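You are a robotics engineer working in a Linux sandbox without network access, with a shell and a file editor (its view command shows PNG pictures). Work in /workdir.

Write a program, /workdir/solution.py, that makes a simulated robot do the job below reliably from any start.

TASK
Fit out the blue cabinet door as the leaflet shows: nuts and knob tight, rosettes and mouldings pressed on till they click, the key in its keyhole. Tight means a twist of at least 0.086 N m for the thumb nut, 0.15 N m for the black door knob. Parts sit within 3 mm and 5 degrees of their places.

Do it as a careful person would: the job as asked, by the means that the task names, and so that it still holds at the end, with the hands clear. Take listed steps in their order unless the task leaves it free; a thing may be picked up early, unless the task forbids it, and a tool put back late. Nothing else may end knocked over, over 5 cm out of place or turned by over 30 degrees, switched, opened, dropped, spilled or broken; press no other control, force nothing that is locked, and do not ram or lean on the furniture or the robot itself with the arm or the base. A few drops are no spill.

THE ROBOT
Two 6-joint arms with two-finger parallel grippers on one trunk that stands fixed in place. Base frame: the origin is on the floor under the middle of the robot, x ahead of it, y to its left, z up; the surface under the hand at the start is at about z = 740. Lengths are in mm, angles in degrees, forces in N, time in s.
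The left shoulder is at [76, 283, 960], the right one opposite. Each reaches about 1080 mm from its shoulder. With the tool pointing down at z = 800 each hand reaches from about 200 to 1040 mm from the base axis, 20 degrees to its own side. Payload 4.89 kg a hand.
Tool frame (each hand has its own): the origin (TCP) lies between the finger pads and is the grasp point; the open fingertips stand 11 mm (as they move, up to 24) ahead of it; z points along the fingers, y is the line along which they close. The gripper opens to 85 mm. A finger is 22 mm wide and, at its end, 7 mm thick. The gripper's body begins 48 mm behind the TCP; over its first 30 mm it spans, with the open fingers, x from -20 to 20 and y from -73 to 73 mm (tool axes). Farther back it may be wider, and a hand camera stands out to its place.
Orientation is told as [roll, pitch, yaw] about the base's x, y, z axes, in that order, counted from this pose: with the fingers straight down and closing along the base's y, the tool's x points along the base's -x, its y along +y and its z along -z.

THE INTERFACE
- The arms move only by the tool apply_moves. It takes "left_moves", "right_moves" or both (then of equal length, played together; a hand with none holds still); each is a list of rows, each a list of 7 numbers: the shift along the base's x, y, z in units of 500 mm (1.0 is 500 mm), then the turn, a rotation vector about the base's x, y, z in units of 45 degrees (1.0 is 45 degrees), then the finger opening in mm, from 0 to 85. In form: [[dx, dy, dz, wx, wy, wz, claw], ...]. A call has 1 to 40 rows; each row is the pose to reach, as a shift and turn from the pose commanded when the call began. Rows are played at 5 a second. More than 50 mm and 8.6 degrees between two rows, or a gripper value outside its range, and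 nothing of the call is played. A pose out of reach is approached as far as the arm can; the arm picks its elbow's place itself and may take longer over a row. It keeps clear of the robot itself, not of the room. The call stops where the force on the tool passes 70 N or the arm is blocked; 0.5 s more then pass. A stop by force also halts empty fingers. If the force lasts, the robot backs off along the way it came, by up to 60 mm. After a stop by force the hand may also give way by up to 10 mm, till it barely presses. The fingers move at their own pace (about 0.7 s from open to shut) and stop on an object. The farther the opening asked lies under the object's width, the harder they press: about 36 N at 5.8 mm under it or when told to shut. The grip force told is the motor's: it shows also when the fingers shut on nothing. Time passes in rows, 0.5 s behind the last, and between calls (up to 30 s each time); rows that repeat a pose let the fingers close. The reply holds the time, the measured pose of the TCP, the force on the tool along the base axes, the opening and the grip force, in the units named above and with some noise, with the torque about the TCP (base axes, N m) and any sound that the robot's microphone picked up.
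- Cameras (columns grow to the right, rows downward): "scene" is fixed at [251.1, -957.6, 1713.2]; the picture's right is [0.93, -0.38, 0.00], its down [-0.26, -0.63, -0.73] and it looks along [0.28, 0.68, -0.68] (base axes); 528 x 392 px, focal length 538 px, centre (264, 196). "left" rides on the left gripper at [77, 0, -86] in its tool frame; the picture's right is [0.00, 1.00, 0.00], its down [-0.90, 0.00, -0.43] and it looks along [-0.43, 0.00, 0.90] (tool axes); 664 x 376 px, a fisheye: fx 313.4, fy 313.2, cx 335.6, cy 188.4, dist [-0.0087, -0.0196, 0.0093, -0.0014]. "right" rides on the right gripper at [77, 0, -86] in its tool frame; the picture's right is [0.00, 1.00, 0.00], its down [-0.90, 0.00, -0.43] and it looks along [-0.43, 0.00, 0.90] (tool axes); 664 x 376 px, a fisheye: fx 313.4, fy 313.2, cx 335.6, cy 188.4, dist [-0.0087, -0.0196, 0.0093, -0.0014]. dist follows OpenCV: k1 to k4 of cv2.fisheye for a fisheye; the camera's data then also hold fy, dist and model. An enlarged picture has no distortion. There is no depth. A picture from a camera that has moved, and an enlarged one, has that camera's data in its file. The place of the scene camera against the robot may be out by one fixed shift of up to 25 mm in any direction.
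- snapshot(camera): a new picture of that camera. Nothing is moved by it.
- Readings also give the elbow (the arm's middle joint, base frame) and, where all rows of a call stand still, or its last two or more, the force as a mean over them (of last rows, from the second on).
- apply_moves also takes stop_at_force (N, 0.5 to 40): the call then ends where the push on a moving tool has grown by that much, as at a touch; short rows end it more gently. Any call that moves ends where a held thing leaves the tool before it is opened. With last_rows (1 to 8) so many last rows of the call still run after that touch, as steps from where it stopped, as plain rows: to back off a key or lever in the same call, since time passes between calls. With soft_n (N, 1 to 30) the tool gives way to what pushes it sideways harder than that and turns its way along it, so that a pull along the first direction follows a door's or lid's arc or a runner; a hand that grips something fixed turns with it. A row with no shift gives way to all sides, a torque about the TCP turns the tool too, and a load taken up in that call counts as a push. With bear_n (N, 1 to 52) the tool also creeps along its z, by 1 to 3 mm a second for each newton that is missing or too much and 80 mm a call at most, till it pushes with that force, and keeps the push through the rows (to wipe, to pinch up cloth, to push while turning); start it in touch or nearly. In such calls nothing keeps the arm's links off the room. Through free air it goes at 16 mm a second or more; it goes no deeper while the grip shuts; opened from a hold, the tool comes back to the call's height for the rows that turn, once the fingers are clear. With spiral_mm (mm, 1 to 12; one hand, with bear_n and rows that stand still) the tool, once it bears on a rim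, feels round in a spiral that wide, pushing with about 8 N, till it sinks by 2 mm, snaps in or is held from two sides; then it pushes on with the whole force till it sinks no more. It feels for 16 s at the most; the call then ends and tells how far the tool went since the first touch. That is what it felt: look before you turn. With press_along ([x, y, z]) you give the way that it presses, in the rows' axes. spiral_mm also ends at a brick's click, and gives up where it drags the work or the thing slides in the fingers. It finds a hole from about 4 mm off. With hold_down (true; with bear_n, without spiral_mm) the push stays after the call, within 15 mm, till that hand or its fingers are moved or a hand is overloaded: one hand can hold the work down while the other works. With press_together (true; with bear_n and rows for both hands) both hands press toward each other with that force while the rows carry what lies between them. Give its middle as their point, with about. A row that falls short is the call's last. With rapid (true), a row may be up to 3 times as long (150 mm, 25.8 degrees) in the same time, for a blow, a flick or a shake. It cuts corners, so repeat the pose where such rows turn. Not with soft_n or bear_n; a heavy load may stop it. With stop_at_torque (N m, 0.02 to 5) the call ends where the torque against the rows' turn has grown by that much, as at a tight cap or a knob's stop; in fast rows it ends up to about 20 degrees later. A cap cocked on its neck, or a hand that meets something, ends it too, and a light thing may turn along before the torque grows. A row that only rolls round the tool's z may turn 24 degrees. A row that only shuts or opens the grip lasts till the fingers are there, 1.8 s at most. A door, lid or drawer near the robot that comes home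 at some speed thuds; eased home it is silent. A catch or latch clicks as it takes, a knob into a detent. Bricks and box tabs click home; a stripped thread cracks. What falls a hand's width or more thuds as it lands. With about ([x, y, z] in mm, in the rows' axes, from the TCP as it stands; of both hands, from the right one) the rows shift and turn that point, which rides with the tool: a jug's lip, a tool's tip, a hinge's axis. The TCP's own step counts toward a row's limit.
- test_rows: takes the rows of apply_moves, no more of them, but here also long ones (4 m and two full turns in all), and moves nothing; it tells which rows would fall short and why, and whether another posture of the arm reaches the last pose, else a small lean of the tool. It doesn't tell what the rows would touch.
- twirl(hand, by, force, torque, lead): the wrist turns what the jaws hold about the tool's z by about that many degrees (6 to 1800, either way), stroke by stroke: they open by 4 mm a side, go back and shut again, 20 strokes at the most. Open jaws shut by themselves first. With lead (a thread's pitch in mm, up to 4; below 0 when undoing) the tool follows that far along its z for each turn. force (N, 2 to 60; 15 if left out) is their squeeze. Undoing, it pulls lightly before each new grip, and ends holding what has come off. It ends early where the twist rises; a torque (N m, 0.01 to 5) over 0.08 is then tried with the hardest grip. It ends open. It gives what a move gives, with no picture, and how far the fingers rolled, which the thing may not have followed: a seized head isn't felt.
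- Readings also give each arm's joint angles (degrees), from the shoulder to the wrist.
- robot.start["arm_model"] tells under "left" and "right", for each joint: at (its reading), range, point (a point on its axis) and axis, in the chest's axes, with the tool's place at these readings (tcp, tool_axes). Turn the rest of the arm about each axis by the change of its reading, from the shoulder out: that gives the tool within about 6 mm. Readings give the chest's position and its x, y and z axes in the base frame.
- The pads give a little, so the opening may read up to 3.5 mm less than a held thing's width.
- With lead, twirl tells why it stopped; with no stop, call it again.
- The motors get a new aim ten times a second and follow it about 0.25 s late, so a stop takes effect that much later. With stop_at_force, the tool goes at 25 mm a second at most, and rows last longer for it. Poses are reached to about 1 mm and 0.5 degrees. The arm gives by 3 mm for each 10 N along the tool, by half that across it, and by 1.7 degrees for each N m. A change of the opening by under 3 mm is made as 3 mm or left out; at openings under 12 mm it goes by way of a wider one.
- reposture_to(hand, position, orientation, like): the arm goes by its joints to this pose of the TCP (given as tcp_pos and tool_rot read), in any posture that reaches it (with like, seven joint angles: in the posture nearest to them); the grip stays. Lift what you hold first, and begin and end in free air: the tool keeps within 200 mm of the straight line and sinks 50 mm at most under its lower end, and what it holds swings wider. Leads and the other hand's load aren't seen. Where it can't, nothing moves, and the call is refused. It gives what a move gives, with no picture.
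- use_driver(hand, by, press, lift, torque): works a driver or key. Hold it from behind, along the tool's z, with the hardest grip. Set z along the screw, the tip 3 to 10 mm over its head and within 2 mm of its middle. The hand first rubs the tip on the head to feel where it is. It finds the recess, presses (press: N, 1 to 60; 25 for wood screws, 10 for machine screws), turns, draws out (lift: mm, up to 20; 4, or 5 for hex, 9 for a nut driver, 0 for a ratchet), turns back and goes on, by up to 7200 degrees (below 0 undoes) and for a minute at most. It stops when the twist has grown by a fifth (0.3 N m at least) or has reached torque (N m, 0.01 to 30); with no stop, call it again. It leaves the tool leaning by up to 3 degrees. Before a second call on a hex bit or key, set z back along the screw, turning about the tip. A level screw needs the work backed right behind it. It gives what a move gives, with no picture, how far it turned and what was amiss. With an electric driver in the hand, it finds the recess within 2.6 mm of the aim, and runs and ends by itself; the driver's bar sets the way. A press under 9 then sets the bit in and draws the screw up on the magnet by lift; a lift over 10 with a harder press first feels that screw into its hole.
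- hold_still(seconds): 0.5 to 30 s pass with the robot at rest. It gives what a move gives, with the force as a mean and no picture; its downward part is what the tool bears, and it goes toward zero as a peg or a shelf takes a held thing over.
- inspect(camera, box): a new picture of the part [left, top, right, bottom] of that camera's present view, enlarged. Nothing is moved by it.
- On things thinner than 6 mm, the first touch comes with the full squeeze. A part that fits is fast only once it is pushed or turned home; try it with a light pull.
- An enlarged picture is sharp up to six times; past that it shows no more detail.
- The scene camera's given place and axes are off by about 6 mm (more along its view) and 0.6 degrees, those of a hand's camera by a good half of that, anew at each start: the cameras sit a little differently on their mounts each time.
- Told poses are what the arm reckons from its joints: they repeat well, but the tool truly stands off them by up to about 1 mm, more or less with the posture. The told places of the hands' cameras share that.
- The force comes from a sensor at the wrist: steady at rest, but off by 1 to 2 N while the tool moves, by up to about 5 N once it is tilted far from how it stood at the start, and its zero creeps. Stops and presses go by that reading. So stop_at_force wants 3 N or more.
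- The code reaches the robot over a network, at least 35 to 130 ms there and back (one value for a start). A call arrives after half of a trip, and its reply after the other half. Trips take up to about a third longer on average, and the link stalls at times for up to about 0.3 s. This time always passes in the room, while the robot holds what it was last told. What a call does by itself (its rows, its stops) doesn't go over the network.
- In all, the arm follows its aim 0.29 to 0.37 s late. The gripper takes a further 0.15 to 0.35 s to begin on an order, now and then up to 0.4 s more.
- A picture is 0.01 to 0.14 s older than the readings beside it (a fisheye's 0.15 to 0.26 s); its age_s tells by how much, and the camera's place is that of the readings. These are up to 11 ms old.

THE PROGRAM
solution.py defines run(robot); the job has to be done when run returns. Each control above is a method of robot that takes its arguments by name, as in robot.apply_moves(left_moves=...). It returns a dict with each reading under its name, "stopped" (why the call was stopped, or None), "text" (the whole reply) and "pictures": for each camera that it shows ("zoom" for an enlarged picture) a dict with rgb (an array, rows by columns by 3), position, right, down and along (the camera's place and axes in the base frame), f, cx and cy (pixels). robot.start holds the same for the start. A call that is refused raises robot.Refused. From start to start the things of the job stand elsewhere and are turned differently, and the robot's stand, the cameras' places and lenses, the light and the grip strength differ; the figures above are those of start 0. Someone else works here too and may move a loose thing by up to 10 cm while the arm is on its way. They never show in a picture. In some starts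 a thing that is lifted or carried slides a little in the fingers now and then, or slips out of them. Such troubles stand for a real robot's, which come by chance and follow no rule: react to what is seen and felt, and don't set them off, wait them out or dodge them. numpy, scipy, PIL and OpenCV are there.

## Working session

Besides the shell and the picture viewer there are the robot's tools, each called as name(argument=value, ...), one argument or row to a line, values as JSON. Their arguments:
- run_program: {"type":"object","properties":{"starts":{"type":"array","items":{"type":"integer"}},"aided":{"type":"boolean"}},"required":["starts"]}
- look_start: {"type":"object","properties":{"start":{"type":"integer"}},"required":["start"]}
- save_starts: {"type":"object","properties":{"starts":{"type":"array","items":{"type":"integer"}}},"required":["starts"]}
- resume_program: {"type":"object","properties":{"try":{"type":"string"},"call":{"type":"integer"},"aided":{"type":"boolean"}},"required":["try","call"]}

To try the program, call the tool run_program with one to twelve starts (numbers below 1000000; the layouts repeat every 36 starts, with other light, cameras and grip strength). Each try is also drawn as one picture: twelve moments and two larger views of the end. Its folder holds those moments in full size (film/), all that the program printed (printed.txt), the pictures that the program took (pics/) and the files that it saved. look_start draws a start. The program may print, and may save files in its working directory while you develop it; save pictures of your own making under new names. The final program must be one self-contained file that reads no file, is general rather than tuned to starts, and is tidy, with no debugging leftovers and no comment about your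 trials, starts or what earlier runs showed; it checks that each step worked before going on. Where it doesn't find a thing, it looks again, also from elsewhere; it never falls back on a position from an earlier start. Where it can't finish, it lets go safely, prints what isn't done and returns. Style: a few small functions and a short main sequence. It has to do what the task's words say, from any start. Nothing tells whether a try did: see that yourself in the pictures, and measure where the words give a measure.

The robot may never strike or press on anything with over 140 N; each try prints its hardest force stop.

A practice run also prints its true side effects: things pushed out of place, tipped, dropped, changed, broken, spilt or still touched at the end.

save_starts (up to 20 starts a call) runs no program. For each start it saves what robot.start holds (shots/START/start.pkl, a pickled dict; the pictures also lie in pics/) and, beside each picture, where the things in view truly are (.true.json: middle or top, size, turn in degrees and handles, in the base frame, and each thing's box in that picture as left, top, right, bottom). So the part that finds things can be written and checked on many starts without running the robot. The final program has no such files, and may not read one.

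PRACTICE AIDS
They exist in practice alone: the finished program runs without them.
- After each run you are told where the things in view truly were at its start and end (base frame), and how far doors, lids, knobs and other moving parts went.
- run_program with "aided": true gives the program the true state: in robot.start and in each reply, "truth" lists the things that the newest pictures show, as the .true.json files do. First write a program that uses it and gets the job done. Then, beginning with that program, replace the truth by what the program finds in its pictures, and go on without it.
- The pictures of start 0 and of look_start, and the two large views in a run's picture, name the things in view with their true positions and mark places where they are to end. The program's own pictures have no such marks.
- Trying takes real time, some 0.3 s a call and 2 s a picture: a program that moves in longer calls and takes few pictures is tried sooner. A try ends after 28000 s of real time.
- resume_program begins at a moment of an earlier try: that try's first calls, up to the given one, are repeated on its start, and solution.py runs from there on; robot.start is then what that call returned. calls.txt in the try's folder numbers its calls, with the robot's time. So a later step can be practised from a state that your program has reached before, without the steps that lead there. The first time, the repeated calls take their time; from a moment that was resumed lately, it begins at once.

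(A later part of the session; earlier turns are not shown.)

```bash
cd /workdir && ls -la . src dev runs | head -120 && cat build.sh && cat src/a_geometry.py src/b_arm.py
```

```text
.:
total 60
drwxr-xr-x  8 agent agent  4096 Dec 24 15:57 .
drwxr-xr-x 22 root  root   4096 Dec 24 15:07 ..
-rwxr-xr-x  1 agent agent    90 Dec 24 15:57 build.sh
drwxr-xr-x  2 agent agent  4096 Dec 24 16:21 dev
drwxr-xr-x  2 agent agent  4096 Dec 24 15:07 pics
drwxr-xr-x 33 agent agent  4096 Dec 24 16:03 runs
drwxr-xr-x 22 agent agent  4096 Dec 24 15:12 shots
-rw-r--r--  1 agent agent 20784 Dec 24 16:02 solution.py
drwxr-xr-x  2 agent agent  4096 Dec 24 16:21 src
drwxr-xr-x  3 agent agent  4096 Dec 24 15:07 start0

dev:
total 172
drwxr-xr-x 2 agent agent  4096 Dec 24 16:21 .
drwxr-xr-x 8 agent agent  4096 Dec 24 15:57 ..
-rw-r--r-- 1 agent agent  3600 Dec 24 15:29 base.py
-rw-r--r-- 1 agent agent   480 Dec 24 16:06 c1.py
-rw-r--r-- 1 agent agent  8425 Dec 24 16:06 cal011.pkl
-rw-r--r-- 1 agent agent  1570 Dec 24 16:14 d1.py
-rw-r--r-- 1 agent agent  1085 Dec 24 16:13 d2.py
-rw-r--r-- 1 agent agent  1082 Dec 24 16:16 d3.py
-rw-r--r-- 1 agent agent  1322 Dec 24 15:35 doors.pkl
-rw-r--r-- 1 agent agent   509 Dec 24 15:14 e1.py
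-rw-r--r-- 1 agent agent   854 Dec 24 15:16 e2.py
-rw-r--r-- 1 agent agent  1393 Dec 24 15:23 e3.py
-rw-r--r-- 1 agent agent  1594 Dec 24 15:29 e4.py
-rw-r--r-- 1 agent agent  2604 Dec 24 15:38 e5.py
-rw-r--r-- 1 agent agent  2203 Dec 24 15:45 e6.py
-rw-r--r-- 1 agent agent   709 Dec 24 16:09 l1.py
-rw-r--r-- 1 agent agent  2440 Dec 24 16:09 leaf011.pkl
-rw-r--r-- 1 agent agent  1040 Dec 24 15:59 log.py
-rw-r--r-- 1 agent agent  1317 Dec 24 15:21 m1.py
-rw-r--r-- 1 agent agent  1753 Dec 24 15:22 m2.py
-rw-r--r-- 1 agent agent  2676 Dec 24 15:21 meas.py
-rw-r--r-- 1 agent agent  1083 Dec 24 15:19 mont.py
-rw-r--r-- 1 agent agent   647 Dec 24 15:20 ov.py
-rw-r--r-- 1 agent agent  1440 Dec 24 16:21 p1.py
-rw-r--r-- 1 agent agent  1751 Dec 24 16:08 prof.py
-rw-r--r-- 1 agent agent  2333 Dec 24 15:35 room.py
-rw-r--r-- 1 agent agent  1596 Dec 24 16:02 s1.py
-rw-r--r-- 1 agent agent   948 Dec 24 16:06 t.py
-rw-r--r-- 1 agent agent 51465 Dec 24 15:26 truth.pkl

runs:
total 132
drwxr-xr-x 33 agent agent 4096 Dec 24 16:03 .
drwxr-xr-x  8 agent agent 4096 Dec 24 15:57 ..
drwxr-xr-x  4 agent agent 4096 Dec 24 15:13 002_start0
drwxr-xr-x  4 agent agent 4096 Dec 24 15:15 003_start0
drwxr-xr-x  4 agent agent 4096 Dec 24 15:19 004_start0
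drwxr-xr-x  4 agent agent 4096 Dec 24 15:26 005_start0
drwxr-xr-x  4 agent agent 4096 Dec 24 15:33 006_start0
drwxr-xr-x  4 agent agent 4096 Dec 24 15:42 007_start0
drwxr-xr-x  4 agent agent 4096 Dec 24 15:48 008_start0
drwxr-xr-x  4 agent agent 4096 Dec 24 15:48 008_start36
drwxr-xr-x  4 agent agent 4096 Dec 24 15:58 009_start0
drwxr-xr-x  4 agent agent 4096 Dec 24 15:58 009_start1
drwxr-xr-x  4 agent agent 4096 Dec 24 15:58 009_start2
drwxr-xr-x  4 agent agent 4096 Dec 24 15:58 009_start3
drwxr-xr-x  4 agent agent 4096 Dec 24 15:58 009_start4
drwxr-xr-x  4 agent agent 4096 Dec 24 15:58 009_start5
drwxr-xr-x  4 agent agent 4096 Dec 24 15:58 009_start6
drwxr-xr-x  4 agent agent 4096 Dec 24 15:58 009_start7
drwxr-xr-x  4 agent agent 4096 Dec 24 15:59 009_start8
drwxr-xr-x  4 agent agent 4096 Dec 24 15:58 009_start9
drwxr-xr-x  4 agent agent 4096 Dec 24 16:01 010_start3
drwxr-xr-x  4 agent agent 4096 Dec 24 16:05 011_start0
drwxr-xr-x  4 agent agent 4096 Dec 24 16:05 011_start1
drwxr-xr-x  4 agent agent 4096 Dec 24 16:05 011_start10
drwxr-xr-x  4 agent agent 4096 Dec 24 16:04 011_start13
drwxr-xr-x  4 agent agent 4096 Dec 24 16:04 011_start16
drwxr-xr-x  4 agent agent 4096 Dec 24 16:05 011_start19
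drwxr-xr-x  4 agent agent 4096 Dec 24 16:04 011_start3
drwxr-xr-x  4 agent agent 4096 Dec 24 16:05 011_start4
drwxr-xr-x  4 agent agent 4096 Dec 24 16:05 011_start5
drwxr-xr-x  4 agent agent 4096 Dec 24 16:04 011_start6
drwxr-xr-x  4 agent agent 4096 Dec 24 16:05 011_start7
drwxr-xr-x  4 agent agent 4096 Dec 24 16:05 011_start8

src:
total 52
drwxr-xr-x 2 agent agent  4096 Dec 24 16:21 .
drwxr-xr-x 8 agent agent  4096 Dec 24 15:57 ..
-rw-r--r-- 1 agent agent  5033 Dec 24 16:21 a_geometry.py
-rw-r--r-- 1 agent agent  6239 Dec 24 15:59 b_arm.py
-rw-r--r-- 1 agent agent  8525 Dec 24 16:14 c_view.py
-rw-r--r-- 1 agent agent 10142 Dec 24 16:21 d_parts.py
-rw-r--r-- 1 agent agent  3403 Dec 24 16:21 e_bench.py
#!/bin/sh
cd /workdir; cat src/[a-z]_*.py "$@" > solution.py; python -c "import solution"
"""Fits out the blue cabinet door in the leaflet's order.

Lengths are in mm, angles in degrees. A pose is [x, y, z, roll, pitch, yaw] in the base frame, a frame its 4 x 4
matrix. A hand's frame has its origin at the TCP, the fingers along -z, closing along y, and the camera toward -x.
"""
import itertools
from collections import namedtuple

import cv2
import numpy as np
from scipy.spatial.transform import Rotation

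# ---------------------------------------------------------------- geometry

TABLE, DOOR_TOP = 740.0, 772.0

# An upright box with rounded corners, in the frame of the thing that it belongs to.
Prism = namedtuple('Prism', 'x y half_x half_y corner bottom top')


def disc(radius, bottom, top, x=0, y=0):
    return Prism(x, y, radius, radius, radius, bottom, top)


def block(x0, x1, y0, y1, bottom, top):
    return Prism((x0 + x1) / 2, (y0 + y1) / 2, abs(x1 - x0) / 2, abs(y1 - y0) / 2, 0, bottom, top)


def frames(poses):
    poses = np.asarray(poses, float)
    result = np.zeros(poses.shape[:-1] + (4, 4))
    turns = Rotation.from_euler('xyz', poses[..., 3:].reshape(-1, 3), degrees=True)
    result[..., :3, :3] = turns.as_matrix().reshape(poses.shape[:-1] + (3, 3))
    result[..., :3, 3], result[..., 3, 3] = poses[..., :3], 1
    return result


def frame(x=0, y=0, z=0, yaw=0, pitch=0, roll=0):
    return frames([x, y, z, roll, pitch, yaw])


def poses_of(matrices):
    turns = Rotation.from_matrix(matrices[..., :3, :3]).as_euler('xyz', degrees=True)
    return np.concatenate([matrices[..., :3, 3], turns], -1)


def apply(matrices, points):
    return np.asarray(points) @ np.swapaxes(matrices[..., :3, :3], -1, -2) + matrices[..., None, :3, 3]


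def inverse(matrix):
    return np.linalg.inv(matrix)


def length(vectors):
    return np.linalg.norm(vectors, axis=-1)


def unit(vectors):
    return vectors / (length(vectors)[..., None] + 1e-9)


def wrap(angle, period=360):
    return (angle + period / 2) % period - period / 2


def raised(pose, height):
    return pose + np.array([0, 0, height, 0, 0, 0])


def rim(prism, z, spacing=3.0):
    """Points round the prism's outline at the height z, counter-clockwise."""
    turn = np.radians(np.linspace(0, 90, 13 if prism.corner else 1))
    corners = [np.array([sx * (prism.half_x - prism.corner), sy * (prism.half_y - prism.corner)])
               + prism.corner * np.c_[np.cos(turn + i * np.pi / 2), np.sin(turn + i * np.pi / 2)]
               for i, (sx, sy) in enumerate([(1, 1), (-1, 1), (-1, -1), (1, -1)])]
    flat = np.vstack(corners) + [prism.x, prism.y]
    return resample(np.c_[flat, np.full(len(flat), z)], spacing)


def resample(loop, spacing):
    """Evenly spaced points along a closed polygon."""
    loop = np.vstack([loop, loop[0]])
    along = np.r_[0, np.cumsum(length(np.diff(loop, axis=0)))]
    count = max(24, int(along[-1] / spacing))
    steps = (np.arange(count) + 0.5) * along[-1] / count
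    return np.stack([np.interp(steps, along, column) for column in loop.T], -1)


def cloud(prisms, spacing=3.0):
    return np.vstack([rim(prism, z, spacing) for prism in prisms for z in (prism.bottom, prism.top)])


def distance(prism, points):
    """Signed distance of the points (in its own frame) from a prism."""
    qx = np.abs(points[..., 0] - prism.x) - prism.half_x + prism.corner
    qy = np.abs(points[..., 1] - prism.y) - prism.half_y + prism.corner
    side = np.hypot(np.maximum(qx, 0), np.maximum(qy, 0)) + np.minimum(np.maximum(qx, qy), 0) - prism.corner
    up = np.maximum(points[..., 2] - prism.top, prism.bottom - points[..., 2])
    return np.hypot(np.maximum(side, 0), np.maximum(up, 0)) + np.minimum(np.maximum(side, up), 0)


# ---------------------------------------------------------------- the bench, in the frame of the door's top face

STUDS = [(97, y) for y in (107, 63, -63, -107)]
KNOB_STUD, KEYHOLE = (-96, 0), (-96, -58)
CORNERS = [(x, y) for x in (64, -64) for y in (102, -102)]
DOWELS = CORNERS + [(x, y) for x in (64, -64) for y in (60, -60)] + [(x, y) for x in (30, -30) for y in (102, -102)]
DOOR = [block(s * 51, s * 115, -150, 150, -32, 0) for s in (1, -1)] \
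    + [block(-115, 115, s * 89, s * 150, -32, 0) for s in (1, -1)] \
    + [block(-18, 18, s * 134, s * 175, -32, 11) for s in (1, -1)] \
    + [disc(3, 0, 13, *stud) for stud in STUDS] + [disc(3, 0, 18, *KNOB_STUD)] \
    + [disc(2.5, 0, 8, *dowel) for dowel in DOWELS]
ROOM = [block(-400, 600, -1200, 700, -90, -32.5),  # table
        block(-900, 600, 620, 900, -90, 1200), block(420, 700, -1200, 900, -90, 1200),  # walls
        block(-125, 190, -800, -465, -32, 95), block(170, 420, -1100, -520, -32, 240)]  # the next work place
TRUNK = block(-250, 170, -500, 500, 0, 1060)  # in the base frame
WORK_AREA = block(-330, 410, -480, 600, -32, 60)
LEAFLET_WIDTH, LEAFLET_HEIGHT = 420, 304
SHEET = frame(pitch=31)  # the leaflet leans back from its foot
LEAFLET = [(SHEET, [block(0, 60, -211, 211, 0, LEAFLET_HEIGHT)]),
           (np.eye(4), [block(0, 195, -211, 211, 0, 3), block(70, 195, -211, 211, 0, 110)])]


# ---------------------------------------------------------------- arms

class Trouble(Exception):
    """A step did not work out."""


def fingertip(opening):
    """How far the fingertips stand ahead of the TCP."""
    return np.sqrt(57.15 ** 2 - (opening / 2 - 5.5) ** 2) - 33


def finger(opening, side):
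    """Points on one finger's end, in the hand's frame."""
    profile = [(0, 0), (3.5, 0), (7, 0), (10, 6), (13.5, 6), (0, 8), (0, 18), (13.5, 18), (0, 30), (13.5, 30)]
    return np.array([(x, side * (opening / 2 + y), z - fingertip(opening))
                     for x in np.linspace(-11, 11, 5) for y, z in profile])


def gripper(opening):
    """Balls (x, y, z, radius) in the hand's frame that cover the gripper and its camera, with a margin."""
    knuckle = np.array([opening / 2 + 19, 46 - fingertip(opening)])
    links = [knuckle + share * ([54, 70] - knuckle) for share in (0, 0.33, 0.67, 1)]
    balls = [(x, s * y, z, 17) for y, z in links for x in (-7, 7) for s in (1, -1)]
    balls += [(0, y, 70, 24) for y in (-25, 0, 25)] + [(0, 0, z, 52) for z in (110, 150, 190)]
    balls += [(-80, y, 98, 30) for y in (-15, 15)] + [(42, 0, 102, 28)]
    tips = np.vstack([finger(opening, 1), finger(opening, -1)])
    return np.vstack([np.c_[tips, np.zeros(len(tips))], balls])


class Arm:
    CAMERA = np.array([[0, 0.9031, 0.4292, -77], [1, 0, 0, 0], [0, 0.4292, -0.9031, 86], [0, 0, 0, 1]])

    def __init__(self, robot, side):
        self.robot, self.side, self.reply = robot, side, robot.start
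        self.sign = 1 if side == 'left' else -1
        self.shoulder = np.array([60, self.sign * 420, 960.0])
        self.rest = np.array([330, 295 if side == 'left' else -400, 1060, 0, 0, 0.0])
        self.claw = 85.0
        self.camera_error = np.eye(4)
        self.door = None

    def reading(self, name):
        return np.array(self.reply[f'{self.side}_{name}'], float)

    @property
    def pose(self):
        return self.unwound(np.r_[self.reading('tcp_pos'), self.reading('tool_rot')])

    @property
    def width(self):
        return float(self.reading('grip_width'))

    def heading(self, wrist):
        out = wrist[..., :2] - self.shoulder[:2]
        return np.arctan2(out[..., 1], out[..., 0]) + self.sign * np.arcsin(np.minimum(133.3 / length(out), 1))

    def unwound(self, poses):
        """The poses with their yaw counted the way round that the wrist can turn."""
        poses = np.array(poses, float)
        heading = np.degrees(self.heading(poses))
        poses[..., 5] = heading + wrap(poses[..., 5] - heading)
        return poses

    def links(self, hands):
        """For each hand frame: balls that cover the wrist and forearm, and how much reach is left."""
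        up = hands[:, :3, 2]
        wrist = hands[:, :3, 3] + 242.2 * up
        heading = self.heading(wrist)
        ahead = np.c_[np.cos(heading), np.sin(heading), 0 * heading]
        left = np.cross([0, 0, 1], ahead)
        axis = unit(np.cross(left, up))
        bend = wrist - 99.7 * axis
        forearm = bend + self.sign * 127 * left
        out, rise = ((bend - self.shoulder) * ahead).sum(1), bend[:, 2] - self.shoulder[2]
        span = np.hypot(out, rise)
        lift = np.arctan2(rise, out) + np.arccos(np.clip((425 ** 2 + span ** 2 - 392 ** 2) / (850 * span), -1, 1))
        elbow = self.shoulder + 425 * (np.cos(lift)[:, None] * ahead + np.sin(lift)[:, None] * [0, 0, 1])
        centres = [wrist, bend] + [forearm + share * (elbow - forearm) for share in (0, 0.25, 0.5, 1)]
        roll = np.degrees(np.arccos(np.clip((axis * hands[:, :3, 0]).sum(1), -1, 1)))
        spare = np.minimum.reduce([808 - span, span - 200, out - 40, 167 - roll])
        return np.stack(centres, 1), np.array([68, 68, 70, 62, 62, 78]), spare

    def gaps(self, poses, opening, obstacles, load=None):
        """For each pose, the gap left to each obstacle, and last the reach that is left. Under zero is a clash."""
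        hands = frames(np.atleast_2d(poses))
        balls = gripper(opening) if load is None else np.vstack([gripper(opening), np.c_[load, 0 * load[:, 0]]])
        centres, radii, spare = self.links(hands)
        points = np.concatenate([apply(hands, balls[:, :3]), centres], 1).astype(np.float32)
        radii = np.r_[balls[:, 3], radii]
        gaps = []
        for place, prisms in obstacles:
            local = apply(inverse(place).astype(np.float32), points)
            gaps += [(distance(prism, local) - radii).min(1) for prism in prisms]
        return np.stack(gaps + [spare], 1)

    def call(self, control, **arguments):
        self.reply = getattr(self.robot, control)(**arguments)
        return self.reply['stopped']

    def play(self, rows, **options):
        self.claw = rows[-1][6]
        return self.call('apply_moves', **{self.side + '_moves': np.array(rows, float).tolist()}, **options)

    def move(self, target, claw=None, step=44, **options):
        """Goes in a straight line. Returns why the move was stopped, or None."""
        way = line(self.pose, self.unwound(target), step)
        for first in range(0, len(way), 20):
            here, ahead = frames(self.pose), frames(way[first:first + 20])
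            turns = Rotation.from_matrix(ahead[:, :3, :3] @ here[:3, :3].T).as_rotvec(degrees=True)
            openings = np.full(len(ahead), self.claw if claw is None else claw)
            stop = self.play(np.c_[(ahead[:, :3, 3] - here[:3, 3]) / 500, turns / 45, openings], **options)
            if stop:
                return stop
        return None

    def stay(self, claw=None, rows=3, **options):
        return self.play([[0] * 6 + [self.claw if claw is None else claw]] * rows, **options)

    def picture(self, box):
        """An enlarged picture of a box of the hand camera's view, taken at rest."""
        reply = self.robot.inspect(camera=self.side, box=[int(edge) for edge in box])
        return View(reply['pictures']['zoom'], self.camera_error, frames(self.pose), self.width)


def line(start, end, step=44):
    """Poses on the straight way to the end, no farther apart than a row may be."""
    count = int(max(length(end[:3] - start[:3]) / step, length(end[3:] - start[3:]) / 7.5)) + 1
    return np.linspace(start, end, count + 1)[1:]
```

```bash
cd /workdir && cat src/c_view.py src/d_parts.py
```

```text
# ---------------------------------------------------------------- pictures

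class View:
    """A picture with its camera."""

    def __init__(self, picture, error=np.eye(4), hand=None, opening=85):
        self.rgb = np.ascontiguousarray(picture['rgb'])
        self.told = np.eye(4)
        self.told[:3] = np.array([picture[name] for name in ('right', 'down', 'along', 'position')]).T
        self.camera = self.told @ error
        self.focal, self.centre = picture['f'], np.array([picture['cx'], picture['cy']])
        self.fisheye = picture.get('model') == 'fisheye'
        self.free = np.ones(self.rgb.shape[:2], np.uint8)
        self.shades = cv2.GaussianBlur(np.sqrt(self.rgb.astype(np.float32)), (0, 0), 0.9)
        self.logs = np.log(cv2.GaussianBlur(self.rgb.astype(np.float32), (0, 0), 0.9) + 8)
        if hand is not None:
            self.hide(apply(hand, cloud([block(-22, 22, -76, 76, 47, 55)])))
            for side in (1, -1):
                tip = [finger(opening, side) + [x, -1.5 * side, -2] for x in (-2, 2)]
                root = [(x, side * y, 55) for x in (-22, 22) for y in (opening / 2 - 8, 76)]
                self.hide(apply(hand, np.vstack(tip + [root])))

    def hide(self, points):
        """Leaves out what the convex body round these points covers in the picture."""
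        points = points[unit(points - self.eye) @ self.camera[:3, 2] > 0.1]
        if len(points):
            cv2.fillConvexPoly(self.free, cv2.convexHull(self.pixels(points).astype(np.int32)), 0)

    @property
    def eye(self):
        return self.camera[:3, 3]

    def pixels(self, points, camera=None):
        camera = self.camera if camera is None else camera
        local = (points - camera[:3, 3]) @ camera[:3, :3]
        if self.fisheye:
            return self.centre + self.focal * unit(local[..., :2]) * np.arccos(unit(local)[..., 2:])
        return self.centre + self.focal * local[..., :2] / np.maximum(local[..., 2:], 1)

    def sample(self, image, pixels, how=cv2.INTER_LINEAR):
        return cv2.remap(image, np.clip(pixels, -9, 9999).astype(np.float32), None, how)

    def sees(self, pixels):
        return self.sample(self.free, pixels, cv2.INTER_NEAREST) > 0

    def edges(self, pixels, normals, reach):
        """How far along each normal the strongest edge within reach (pixels) lies, and its strength."""
        offsets = np.linspace(-1, 1, 33) * np.maximum(reach, 2)[:, None]
        probes = pixels[:, None] + offsets[..., None] * normals[:, None]
        steps = length(self.sample(self.shades, probes + 0.8 * normals[:, None], cv2.INTER_CUBIC)
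                       - self.sample(self.shades, probes - 0.8 * normals[:, None], cv2.INTER_CUBIC))
        best, each = steps.argmax(1), np.arange(len(steps))
        usable = (best % 32 > 0) & self.sees(probes + 3 * normals[:, None]).all(1) \
            & self.sees(probes - 3 * normals[:, None]).all(1)
        return offsets[each, best], steps[each, best] * usable


def grid(place, area, z, scale):
    """Points that cover an area of a frame's plane at the height z: rows along x, columns along y."""
    x = np.arange(area.x - area.half_x, area.x + area.half_x, scale)
    y = np.arange(area.y - area.half_y, area.y + area.half_y, scale)
    return apply(place, np.stack(np.broadcast_arrays(x[:, None], y[None], z), -1))


def fit_edges(views, outline, placing, start, reaches, stiffness=0.02):
    """Finds the values that lay a model's edges on those of the pictures.

    outline(eye) gives closed loops in the model's frame, as seen from that point; placing(values, view) gives the
    model's frame and the camera's. Returns the values and the share of the visible edge points that found an edge.
    """
    values, share = np.array(start, float), 0
    for reach in reaches:
        slopes, misses, strengths, visible = [], [], [], 0
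        for view in views:
            place, camera = placing(values, view)
            loops = outline(apply(inverse(place), [camera[:3, 3]])[0])
            points = np.vstack(loops)

            def pixels(trial):
                model, lens = placing(trial, view)
                return view.pixels(apply(model, points), lens)

            at = pixels(values)
            parts = np.split(at, np.cumsum([len(loop) for loop in loops])[:-1])
            normals = unit(np.vstack([np.roll(part, 1, 0) - np.roll(part, -1, 0) for part in parts]))[:, ::-1] * [1, -1]
            zoom = view.focal / np.maximum((apply(place, points) - camera[:3, 3]) @ camera[:3, 2], 1)
            offset, strength = view.edges(at, normals, reach * zoom)
            moves = [((pixels(values + 0.05 * nudge) - at) * normals).sum(1) / 0.05 for nudge in np.eye(len(values))]
            slopes.append(np.stack(moves, 1) / zoom[:, None])
            misses.append(offset / zoom)
            strengths.append(strength)
            visible += view.sees(at[:, None]).sum()
        slopes, misses, trust = np.vstack(slopes), np.concatenate(misses), np.clip(np.concatenate(strengths) - 0.2, 0, 1)
        change = np.zeros(len(values))
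        for tolerance in reach * np.array([1, 0.5, 0.25, 0.15, 0.15, 0.15]):
            weighted = slopes.T * trust / (1 + ((misses - slopes @ change) / tolerance) ** 2)
            change = np.linalg.solve(weighted @ slopes + stiffness * np.eye(len(values)),
                                     weighted @ misses - stiffness * (values - start))
        values += change
        share = trust @ (np.abs(misses - slopes @ change) < 0.4 * reach) / max(visible, 20)
    return values, share


def rough_door(views):
    """The door's frame, to a few mm, from where the pictures show a blue frame of its size."""
    points, votes, best = grid(np.eye(4), block(300, 1100, -500, 500, 0, 0), DOOR_TOP, 2.0), 0, []
    for view in views:
        colours = view.sample(view.rgb, view.pixels(points)).astype(float)
        seen = view.sees(view.pixels(points)) & (colours.sum(2) > 120)
        blue = (colours[..., 2] - colours[..., 0]) / (colours.sum(2) + 30)
        if seen.any():
            votes = votes + seen * np.where(blue - np.median(blue[seen]) > 0.08, 1, -1) * (1 if view.fisheye else 0.5)
    for yaw in range(-30, 31, 2):
        x, y, _ = np.moveaxis(np.abs(grid(frame(yaw=-yaw), block(-220, 221, -220, 221, 0, 0), 0, 2.0)), -1, 0)
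        shape = 2.0 * ((x < 115) & (y < 150) & ((x > 51) | (y > 89))) - ((x < 130) & (y < 165))
        score = cv2.filter2D(votes.astype(np.float32), -1, shape.astype(np.float32), borderType=cv2.BORDER_CONSTANT)
        best.append((score.max(), *points.reshape(-1, 3)[score.argmax()], yaw))
    return frame(*max(best)[1:])


def calibrate(views, door):
    """The door's frame, the camera's error on its mount and the fit's share, from one hand's pictures of the door."""
    outer = [rim(block(-115, 115, -150, 150, 0, 0), 0)]
    inner = [rim(block(-60, 60, -98, 98, 0, 0), 0), rim(block(-51, 51, -89, 89, 0, 0), -5)]

    def placing(values, view):
        return door @ frame(values[0], values[1], 0, values[2]), view.told @ frames(values[3:])

    values, _ = fit_edges(views, lambda eye: outer, placing, np.zeros(9), (14, 10, 6, 3))
    values, share = fit_edges(views, lambda eye: outer + inner, placing, values, (1.5, 1, 0.8))
    return placing(values, views[0])[0], frames(values[3:]), share


def find_leaflet(views, door):
    """The frame of the middle of the leaflet's foot, from where bright paper of its outline borders on darker."""
    best = np.array([190.0, 0, 0])
    for spread, steps, margin in (((72, 200, 20), (8, 8, 2.5), 9), ((9, 9, 3), (1.5, 1.5, 0.5), 2.5)):
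        trials = best + np.array(list(itertools.product(*[np.arange(-s, s + 0.1, d) for s, d in zip(spread, steps)])))
        sheets = door @ frames(np.insert(trials, 2, np.array([[TABLE - DOOR_TOP, 0, 0]]).T, 1)) @ SHEET
        inside, outside = ([(0, y, m) for y in np.linspace(-190, 190, 14)]
                           + [(0, s * (LEAFLET_WIDTH / 2 - m), z) for s in (1, -1) for z in np.linspace(20, 200, 7)]
                           for m in (margin, -margin))
        score = 0
        for view in views:
            inner, outer = view.pixels(apply(sheets, inside)), view.pixels(apply(sheets, outside))
            white = view.logs.min(2)
            step = np.clip(view.sample(white, inner) - view.sample(white, outer), -0.15, 0.15)
            score = score + (step * view.sees(inner) * view.sees(outer)).sum(1)
        best = trials[score.argmax()]
    return door @ frame(best[0], best[1], TABLE - DOOR_TOP, best[2])


# ---------------------------------------------------------------- parts

# step: weights of log red, green and blue that make the step from the table to the material about 1 or more.
# least, most: the range of its red-to-green and green-to-blue log ratios, counted from the table's.
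Material = namedtuple('Material', 'step least most')
BRASS = Material((3, 0, -3), (0.08, 0.38), (0.5, 2))
WOOD = Material((6, 0, -6), (0.13, 0.13), (0.33, 0.4))
CREAM = Material((2, 3, 2), (-0.1, -0.12), (0.17, 0.3))
RED = Material((4, -4, 0), (0.25, -0.3), (1, 0.1))
BLACK = Material((-1.3, -1.3, -1), (-0.15, -0.2), (0.25, 0.25))


def lathe(*profile):
    return cloud([disc(radius, z, z) for radius, z in profile], 1.0)


def silhouette(points, eye):
    """The outline of the convex body round the points, as seen from the eye."""
    along = unit(points.mean(0) - eye)
    across = unit(np.cross(along, [0.8, 0.6, 0.01]))
    local = (points - eye) @ np.c_[across, np.cross(along, across), along]
    return resample(points[cv2.convexHull(np.float32(local[:, :2] / local[:, 2:]), returnPoints=False).ravel()], 1.5)


class Kind:
    """What one sort of part is like, in a frame at the middle of its underside.

    solid: prisms that cover it. mark: the outline that it is sought by, between two heights. 
    period: the turn after which it looks the same, 0 if round. rims and bodies: its sharp edges and its rounded
    convex pieces. width: what the fingers close on. pinch: how high their tips go. holds: where they may take it.
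    """

    def __init__(self, name, solid, mark, material, period, rims, bodies, width, pinch, holds=(np.eye(4),)):
        self.name, self.solid, self.mark, self.material, self.period = name, solid, mark, material, period
        self.rims, self.bodies, self.width, self.pinch, self.holds = rims, bodies, width, pinch, holds

    def outline(self, eye):
        return self.rims + [silhouette(body, eye) for body in self.bodies]

    def grips(self, leans=(0,)):
        """Hand frames, in the part's frame, in which the fingers can close on it; a leaning hand pinches by a corner."""
        low = self.pinch if self.period else 1.2
        return np.array([hold @ frame(0, 0, low + 3 * np.sin(np.radians(abs(lean))) if lean else self.pinch, yaw, lean)
                         @ frame(-8 * np.sign(lean), 0, fingertip(self.width))
                         for hold in self.holds for lean in leans for yaw in range(0, 360, 180 if self.width < 20 and self.period else 15)])


def moulding(name, half):
    ends = [(s * half, s * y, z) for s in (1, -1) for y, z in
            ((-9, 9), (-7, 9), (-5, 12.2), (0, 13), (5, 12.2), (7, 9), (9, 9))]
    return Kind(name, [block(-half, half, -9, 9, 0, 13)], block(-half, half, -9, 9, 10, 10), CREAM, 180,
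                [resample(np.array(ends, float), 1.5)], [], 18, 2,
                [frame(x) for x in (0, 18, -18, 36, -36, 54, -54, 72, -72) if abs(x) < half - 10])


KNUCKLE = apply(frame(0, 18, 6, pitch=90), lathe((6, -26), (6, 26)))
BOW = apply(frame(0, 0, 54, roll=90), lathe((12, -2), (12, 2)))

HINGE = Kind('hinge', [block(-36, 36, -24, 12, 0, 3), block(-33, 33, 12, 24, 0, 12)], block(-35, 35, -24, 23, 3, 6),
             BRASS, 360, [rim(block(-36, 36, -24, 12, 0, 0), 3, 1.5)] + [rim(disc(3.25, 0, 0, x, -6), 3) for x in (22, -22)],
             [KNUCKLE], 12, 4, [frame(x, 18) for x in (0, 12, -12)])
NUT = Kind('thumb nut', [disc(9, 0, 15), disc(6, 0, 20)], disc(9, 3, 12), BRASS, 0, [],
           [lathe((8, 0), (9, 2), (9, 12), (5.5, 17), (2, 20))], 18, 9)
PLATE = Kind('backplate', [disc(17, 0, 9)], disc(17, 2, 7), BRASS, 0, [rim(disc(3.5, 0, 0), 9)],
             [lathe((17, 0), (17, 6.5), (14, 8))], 34, 1.5)
KNOB = Kind('knob', [disc(16, 0, 32)], disc(15, 24, 26), BLACK, 0, [],
            [lathe((15, 23), (15, 27), (8, 31.5))], 32, 17)
PANEL = Kind('panel', [block(-97.5, 97.5, -59.5, 59.5, 0, 4), disc(16, 0, 18)], block(-97.5, 97.5, -59.5, 59.5, 4, 4),
             RED, 180, [rim(block(-97.5, 97.5, -59.5, 59.5, 0, 0), 4)], [lathe((16, 4), (16, 16))], 32, 6)
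ROSETTE = Kind('rosette', [disc(13, 0, 16)], disc(13, 14, 14), CREAM, 0, [], [lathe((13, 0), (13, 14))], 26, 3)
SHORT, LONG = moulding('short moulding', 50), moulding('long moulding', 88)
KEY_TIP = frame(-4, 0, 8, pitch=5)  # the key stands in its holder, leaning toward its bit
HOLDER = block(-28, 28, -22, 22, 0, 22)
KEY = Kind('key', [HOLDER, block(-12, 12, -4, 4, 0, 66)], HOLDER._replace(bottom=22), WOOD, 360,
           [rim(HOLDER, 22, 1.5)], [BOW], 4, 39, [KEY_TIP])
KINDS = [HINGE, NUT, PLATE, KNOB, PANEL, ROSETTE, SHORT, LONG, KEY]

# The leaflet's steps. entry: how far above its seat a part first meets its stud, dowel or hole.
Seat = namedtuple('Seat', 'kind place entry')
SEATS = [Seat(HINGE, frame(103, y, 0, -90), 13) for y in (85, -85)] \
    + [Seat(NUT, frame(*stud, 3), 10) for stud in STUDS] \
    + [Seat(PLATE, frame(*KNOB_STUD), 18), Seat(KNOB, frame(*KNOB_STUD, 9), 10), Seat(PANEL, frame(0, 0, -5, 90), 14)] \
    + [Seat(ROSETTE, frame(*corner), 8) for corner in CORNERS] \
    + [Seat(SHORT, frame(0, y), 8) for y in (102, -102)] + [Seat(LONG, frame(x, 0, 0, 90), 8) for x in (64, -64)] \
    + [Seat(KEY, frame(*KEYHOLE, -16, -90) @ inverse(KEY_TIP), 17)]


class Part:
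    def __init__(self, kind, place, quality=0.0):
        self.kind, self.place, self.quality = kind, place, quality

    def overlaps(self, other):
        return any(distance(a.kind.mark, apply(inverse(a.place) @ b.place, probes(b.kind.mark, 4)[0])
                            * [1, 1, 0] + [0, 0, a.kind.mark.top]).min() <= 0 for a, b in ((self, other), (other, self)))


def probes(mark, margin=3.0):
    """Pairs of points just inside and just outside an outline, as many on each side."""
    if mark.corner:
        turn = np.linspace(0, 2 * np.pi, 24, endpoint=False)
        normals = np.c_[np.cos(turn), np.sin(turn)]
        points = normals * mark.corner
    else:
        normals = np.repeat([(1, 0), (0, 1), (-1, 0), (0, -1)], 8, 0)
        half = np.array([mark.half_x, mark.half_y])
        points = normals * half + np.abs(normals[:, ::-1]) * (half - 4) * np.tile(np.linspace(-1, 1, 8), 4)[:, None]
    return [np.c_[points + side * margin * normals + [mark.x, mark.y], np.zeros(len(points))] for side in (-1, 1)]


def candidates(view, kind, hues, area, door, scale=2.0):
    """Where on the table an outline of this kind has its material inside and a step to something else all round."""
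    mark, material = kind.mark, kind.material
    layers = [view.pixels(grid(door, area, TABLE - DOOR_TOP + z, scale)) for z in {mark.bottom, mark.top}]
    seen = np.all([view.sees(layer) for layer in layers], 0)
    matching = cv2.inRange(hues, material.least, material.most)
    fits = np.all([view.sample(matching, layer) > 127 for layer in layers], 0)
    if not (seen & fits).any():
        return
    level = np.min([view.sample(view.logs @ np.float32(material.step), layer) for layer in layers], 0)
    size, pad = int(2 * mark.half_y / scale) + 5, int(125 / scale)
    smooth = cv2.blur(np.where(seen, level, np.median(level[seen])), (size // 2, size // 2))
    cells = np.argwhere(seen & (cv2.morphologyEx(smooth, cv2.MORPH_TOPHAT, np.ones((size, size))) > 0.4)
                        & (cv2.blur(np.float32(fits), (size // 2, size // 2)) > 0.3))
    inside, outside = (np.pad(np.where(seen, layer, np.nan), pad, constant_values=np.nan)
                       for layer in (level - 9 * ~fits, level))
    stride, turns, scores = [inside.shape[1], 1], np.arange(0, 180 if kind.period else 1, 200 / mark.half_x), []
    for yaw in turns:
        inner, outer = (((cells + pad) @ stride)[:, None] + np.int64(np.rint(apply(frame(yaw=yaw), points)[:, :2] / scale))
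                        @ stride for points in probes(mark))
        step = inside.ravel()[inner] - outside.ravel()[outer]
        scores.append(np.nansum(np.clip(2.5 * step - 1.25, -1, 1) + 0.02 * np.clip(step, 0, 4), 1) / step.shape[1])
    score, turn = np.max(scores, 0), turns[np.argmax(scores, 0)]
    while len(score) and score.max() > 0.35:
        best = score.argmax()
        x, y = cells[best] * scale + [area.x - area.half_x, area.y - area.half_y]
        yield Part(kind, door @ frame(x, y, TABLE - DOOR_TOP, turn[best]), score[best])
        score[length(cells - cells[best]) * scale < 1.5 * mark.half_y + 5] = 0


def measure(view, kind, place, reach=4.0):
    """Slides and turns a part from this frame onto the picture's edges. Its quality tells how well they fit."""
    fine = max(0.8, 2 * length(place[:3, 3] - view.eye) / view.focal)

    def placing(values, view):
        return place @ frame(values[0], values[1], 0, values[2] if kind.period else 0), view.camera

    values, share = fit_edges([view], kind.outline, placing, np.zeros(3), np.geomspace(max(reach, fine), fine, 4))
    return Part(kind, placing(values, view)[0], share)


def detect(view, area, door):
    """The parts that stand upright on the table within an area of the door's frame."""
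    hues = view.logs[..., :2] - view.logs[..., 1:]
    table = view.pixels(grid(door, WORK_AREA, TABLE - DOOR_TOP, 6))
    if not view.sees(table).any():
        return []
    hues -= np.median(view.sample(hues, table)[view.sees(table)], 0)
    found = []
    for rough in best_apart([part for kind in KINDS for part in candidates(view, kind, hues, area, door)]):
        ways = [measure(view, rough.kind, rough.place @ frame(yaw=yaw))
                for yaw in ((0, 180) if rough.kind.period == 360 else (0,))]
        part = max(ways, key=lambda way: way.quality)
        part.votes, part.share = rough.quality, part.quality
        part.quality = (part.quality + rough.quality) / 2
        found.append(part)
    return found


def best_apart(parts):
    """The best of the parts that don't overlap; a large one goes before the small ones that its pieces resemble."""
    kept = []
    for part in sorted(parts, key=lambda part: -part.quality - 0.15 * np.log(part.kind.mark.half_x * part.kind.mark.half_y)):
        if not any(part.overlaps(other) for other in kept):
            kept.append(part)
    return kept
```

```bash
cd /workdir && cat src/e_bench.py dev/t.py dev/log.py dev/s1.py dev/p1.py dev/d1.py
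```

```text
# ---------------------------------------------------------------- what is where, and how to get there

CARRY = TABLE + 88  # a carried part's underside clears everything on the table and the door at this height


def hover(hand, part_place):
    """The pose above a hand frame at which the part that it holds there is at the carrying height."""
    poses = poses_of(hand)
    poses[..., 2] += CARRY - part_place[..., 2, 3]
    return poses


def body(kind):
    """Points that cover a carried part."""
    return cloud([block(-12, 12, -3, 3, 8, 66)] if kind is KEY else kind.solid, 12)


class Bench:
    def __init__(self, robot):
        self.arms = [Arm(robot, 'right'), Arm(robot, 'left')]
        self.door = rough_door([View(picture) for picture in robot.start['pictures'].values()])
        self.leaflet = None
        self.loose, self.fitted = [], []

    def furniture(self):
        if self.leaflet is None:
            return [(self.door, ROOM + DOOR + [block(200, 420, -330, 330, -32, 240)])]
        return [(self.door, ROOM + DOOR)] + [(self.leaflet @ place, prisms) for place, prisms in LEAFLET]

    def obstacles(self, arm, without=None, more=()):
        resting = [(frames(other.rest), [disc(100, -30, 330)]) for other in self.arms if other is not arm]
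        parts = [(part.place, part.kind.solid) for part in [*self.loose, *self.fitted, *more] if part is not without]
        return self.furniture() + [(np.eye(4), [TRUNK])] + resting + parts

    def ease(self, arm, hands, places, opening, obstacles):
        """How well the hand comes straight down to each frame, for a part at the places: -inf if it can't."""
        low = poses_of(hands)
        high = hover(hands, places)
        score, ok = np.full(len(hands), -np.inf), arm.links(hands)[2] > 0
        if ok.any():
            gaps = np.min([arm.gaps(low[ok] + share * (high - low)[ok], opening, obstacles) for share in (0, 0.3, 1)], 0)
            tight = (np.maximum(8 - gaps, 0) ** 2).sum(1) + 0.3 * np.maximum(40 - gaps[:, -1], 0)
            score[ok] = np.where(gaps.min(1) > 0.4, -tight - 0.1 * np.abs(low[ok, 5]), -np.inf)
        return score

    def goals(self, arm, seat):
        """The frames in which a part sits right in this seat."""
        return np.array([arm.door @ seat.place @ frame(yaw=yaw) for yaw in range(0, 360, seat.kind.period or 15)])

    def direct(self, part, seat, more=()):
        """The best (ease, arm, grip, goal) for taking a part straight to its seat with an upright hand, or None."""
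        kind, plans = part.kind, []
        grips = kind.grips()
        for arm in self.arms:
            obstacles = self.obstacles(arm, part, more)
            taking = self.ease(arm, part.place @ grips, part.place, kind.width + 5, obstacles)
            taking -= 0.5 * np.abs(grips[:, 0, 3])
            if taking.max() == -np.inf:
                continue
            usable = np.argsort(-taking)[:np.isfinite(taking).sum() if kind.period else 1]
            goals = self.goals(arm, seat)
            for goal_grips, goal in ((grips[usable], goal) for goal in goals):
                score = taking[usable] + self.ease(arm, goal @ goal_grips, goal, kind.width + 5, self.obstacles(arm, part))
                plans.append((score.max(), arm, goal_grips[score.argmax()], goal))
        return max((plan for plan in plans if np.isfinite(plan[0])), key=lambda plan: plan[0], default=None)
import sys, pickle, glob, time
sys.path.insert(0,'/workdir'); sys.path.insert(0,'/workdir/dev')
import numpy as np, cv2
np.set_printoptions(suppress=True, precision=2, linewidth=170)
exec(''.join(open(f).read() for f in sorted(glob.glob('/workdir/src/[a-z]_*.py'))))
from mont import mont
def load(run):
    L=pickle.load(open(f'/workdir/runs/{run}/log.pkl','rb'))
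    for l in L: l['pic']['rgb']=cv2.imdecode(l['pic']['rgb'],1)
    return L
def vw(l, error=None): return View(l['pic'], l['error'] if error is None else error, frames(l['pose']), l['width'])
def dots(im, px, c=(255,0,255)):
    for u,v in px:
        if 0<=u<im.shape[1]-1 and 0<=v<im.shape[0]-1: im[int(round(v)),int(round(u))]=c
S11=[0,1,3,4,5,6,7,8,10,13,16,19]
def load11(s):
    C=pickle.load(open('/workdir/dev/cal011.pkl','rb')); L=load(f'011_start{s}')
    for l in L: l['door'],l['error']=C[s,l['side']]
    return L
TRUTH=pickle.load(open('/workdir/dev/truth.pkl','rb'))


# ---- dev only
import pickle as _pk, traceback as _tb
_LOG, _LAST = [], {}
class _Spy:
    def __init__(s, robot): s._r = robot; s.start = robot.start; s.Refused = robot.Refused; s.n = 0
    def __getattr__(s, name):
        def call(**k):
            r = getattr(s._r, name)(**k); s.n += 1; _LAST['reply'] = r; _LAST['n'] = s.n
            if 'time_s' in r: _LAST['t'] = r['time_s']
            return r
        return call
_picture = Arm.picture
def _logged(self, *a, **k):
    v = _picture(self, *a, **k); r = _LAST['reply']
    p = dict(r['pictures']['zoom']); p['rgb'] = cv2.imencode('.png', v.rgb)[1]
    _LOG.append(dict(pic=p, error=self.camera_error, pose=self.pose, width=self.width, side=self.side, door=self.door, truth=r.get('truth'), t=_LAST.get('t'), n=_LAST['n'], tag=getattr(self, 'tag', '')))
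    return v
Arm.picture = _logged
_run = run
def run(robot):
    try:
        _run(_Spy(robot))
    except Exception:
        print('CRASH', _tb.format_exc()[-500:])
    finally:
        _pk.dump(_LOG, open('log.pkl', 'wb'))


def run(robot):
    arms = [Arm(robot, 'right'), Arm(robot, 'left')]
    door = rough_door([View(p) for p in robot.start['pictures'].values()])
    for a in arms: a.move(a.rest)
    wall = [(door, ROOM + DOOR + [block(200, 420, -330, 330, -32, 240)])]
    for a in arms:
        views = []; a.tag = 'cal'
        x, y = door[:2, 3]
        h = np.degrees(a.heading(door[:3, 3]))
        a.move(np.array([x - 30, y, 1040, 0, 0, 0.]))
        for dx, z, yaw in ((-30, 1000, 0), (0, 930, h - 115), (0, 930, h), (0, 930, h + 115)):
            s = a.move(np.array([x + dx, y, z, 0, 0, yaw])); a.stay(rows=1)
            if s: print('stop', s)
            views.append(a.picture([148, 0, 524, 376]))
        a.door, a.camera_error, share = calibrate(views, rough_door(views[:1]))
        print(poses_of(a.door)[[0,1,5]].round(1).tolist(), round(share, 2))
        a.move(np.array([x - 30, y, 1050, 0, 0, 0.])); a.tag = 'survey'
        for Y in ((-60, -320) if a.sign < 0 else (170, 410)):
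            for X in ((-190, 10, 220) if abs(Y) < 200 else (220, 10, -190)):
                P = apply(door, [[X, Y, 0]])[0]
                c = [np.array([P[0] - 20 - bx, P[1] - by, 1050, 0, 0, 0.]) for bx in range(0, 300, 20) for by in (0, 40 * a.sign, 80 * a.sign)]
                ok = a.gaps(np.array(c), 85, wall).min(1) > 0
                if not ok.any(): print('no view', X, Y); continue
                s = a.move(c[int(ok.argmax())]); a.stay(rows=1)
                if s: print('stop', X, Y, s)
                a.picture([148, 0, 524, 376])
        a.move(a.rest)
    print('t', a.reply['time_s'])
from d1 import *
import types
def bench(s):
    L=load11(s); R=types.SimpleNamespace(start=pickle.load(open(f'/workdir/shots/{s}/start.pkl','rb')))
    B=Bench(R); B.door=L[-1]['door']; B.leaflet=LF[s]
    for a in B.arms: a.door=B.door
    res=pickle.load(open('/tmp/det.pkl','rb'))[s]; K={k.name:k for k in KINDS}
    ps=best_apart([Part(K[n],F,q) for n,F,q,i in res])
    for k in KINDS: B.loose+=sorted([p for p in ps if p.kind is k],key=lambda p:-p.quality)[:sum(x.kind is k for x in SEATS)]
    for p in B.loose:
        if p.kind is KEY and p.place[1,0]>0: p.place=p.place@frame(yaw=180)
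    return B
if __name__=='__main__':
  for s in S11:
    B=bench(s); t=time.time(); out=[]
    for p in B.loose:
        seats=[x for x in SEATS if x.kind is p.kind]; i0=[x.kind for x in SEATS].index(p.kind)
        B.fitted=[Part(x.kind,B.door@x.place) for x in SEATS[:i0]]
        ok=[B.direct(p,x) is not None for x in seats]
        if not any(ok):
            lean=[]
            for le in (0,15,30,40):
                g=p.kind.grips((le,-le)); 
                if any(B.ease(a,p.place@g,p.place,p.kind.width+5,Bench.obstacles(B,a,p)[:5]+[(q.place,q.kind.solid) for q in B.loose if q is not p]).max()>-np.inf for a in B.arms): lean.append(le)
            out.append((p.kind.name[:7],*poses_of(inverse(B.door)@p.place)[[0,1,5]].round().astype(int).tolist(),lean))
    print(s,B.door[:2,3].round(),len(B.loose),f'{time.time()-t:.0f}s',out)
from t import *
LF=pickle.load(open('/workdir/dev/leaf011.pkl','rb'))
def masked(l,door,F):
    v=vw(l)
    for p in DOOR[:6]+ROOM[3:]: v.hide(apply(door,cloud([p],10)))
    for T,ps in LEAFLET: v.hide(apply(F@T,cloud(ps,10)))
    return v
if __name__=='__main__':
  res={}
  for s in S11:
    L=load11(s); door=L[-1]['door']; t=time.time(); allp=[]
    for i,l in enumerate(L):
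        if l['tag']!='survey': continue
        ps=detect(masked(l,door,LF[s]),WORK_AREA,door)
        for p in ps: p.i=i
        allp+=ps
    kept=best_apart(allp); res[s]=[(p.kind.name,p.place,p.quality,p.i) for p in allp]
    good=[];bad=[];miss=[]
    for p in kept:
        m=[t_ for t_ in TRUTH[s] if p.kind.name in t_['name'] and not (p.kind is KNOB and 'plate' in t_['name']) and length(p.place[:2,3]-t_['centre'][:2])<7]
        (good if m else bad).append(p)
    for t_ in TRUTH[s]:
        if not any(length(p.place[:2,3]-t_['centre'][:2])<7 for p in good): miss.append((t_['name'],t_['centre'][:2]))
    print(s,f'{time.time()-t:.0f}s lowest',[(p.kind.name[:7],round(float(p.votes),2),round(float(p.share),2)) for p in sorted(good,key=lambda p:p.quality)[:3]],'flip',[round(wrap(poses_of(p.place)[5]-t_['yaw'])) for p in good if p.kind.period==360 for t_ in TRUTH[s] if length(p.place[:2,3]-t_['centre'][:2])<7],'\n   other',[(p.kind.name[:7],round(float(p.votes),2),round(float(p.share),2),p.i,*p.place[:2,3].round().astype(int).tolist()) for p in sorted(bad,key=lambda p:-p.quality)[:5]],len(bad),'MISS' if miss else '',miss or '')
  pickle.dump(res,open('/tmp/det.pkl','wb'))
```

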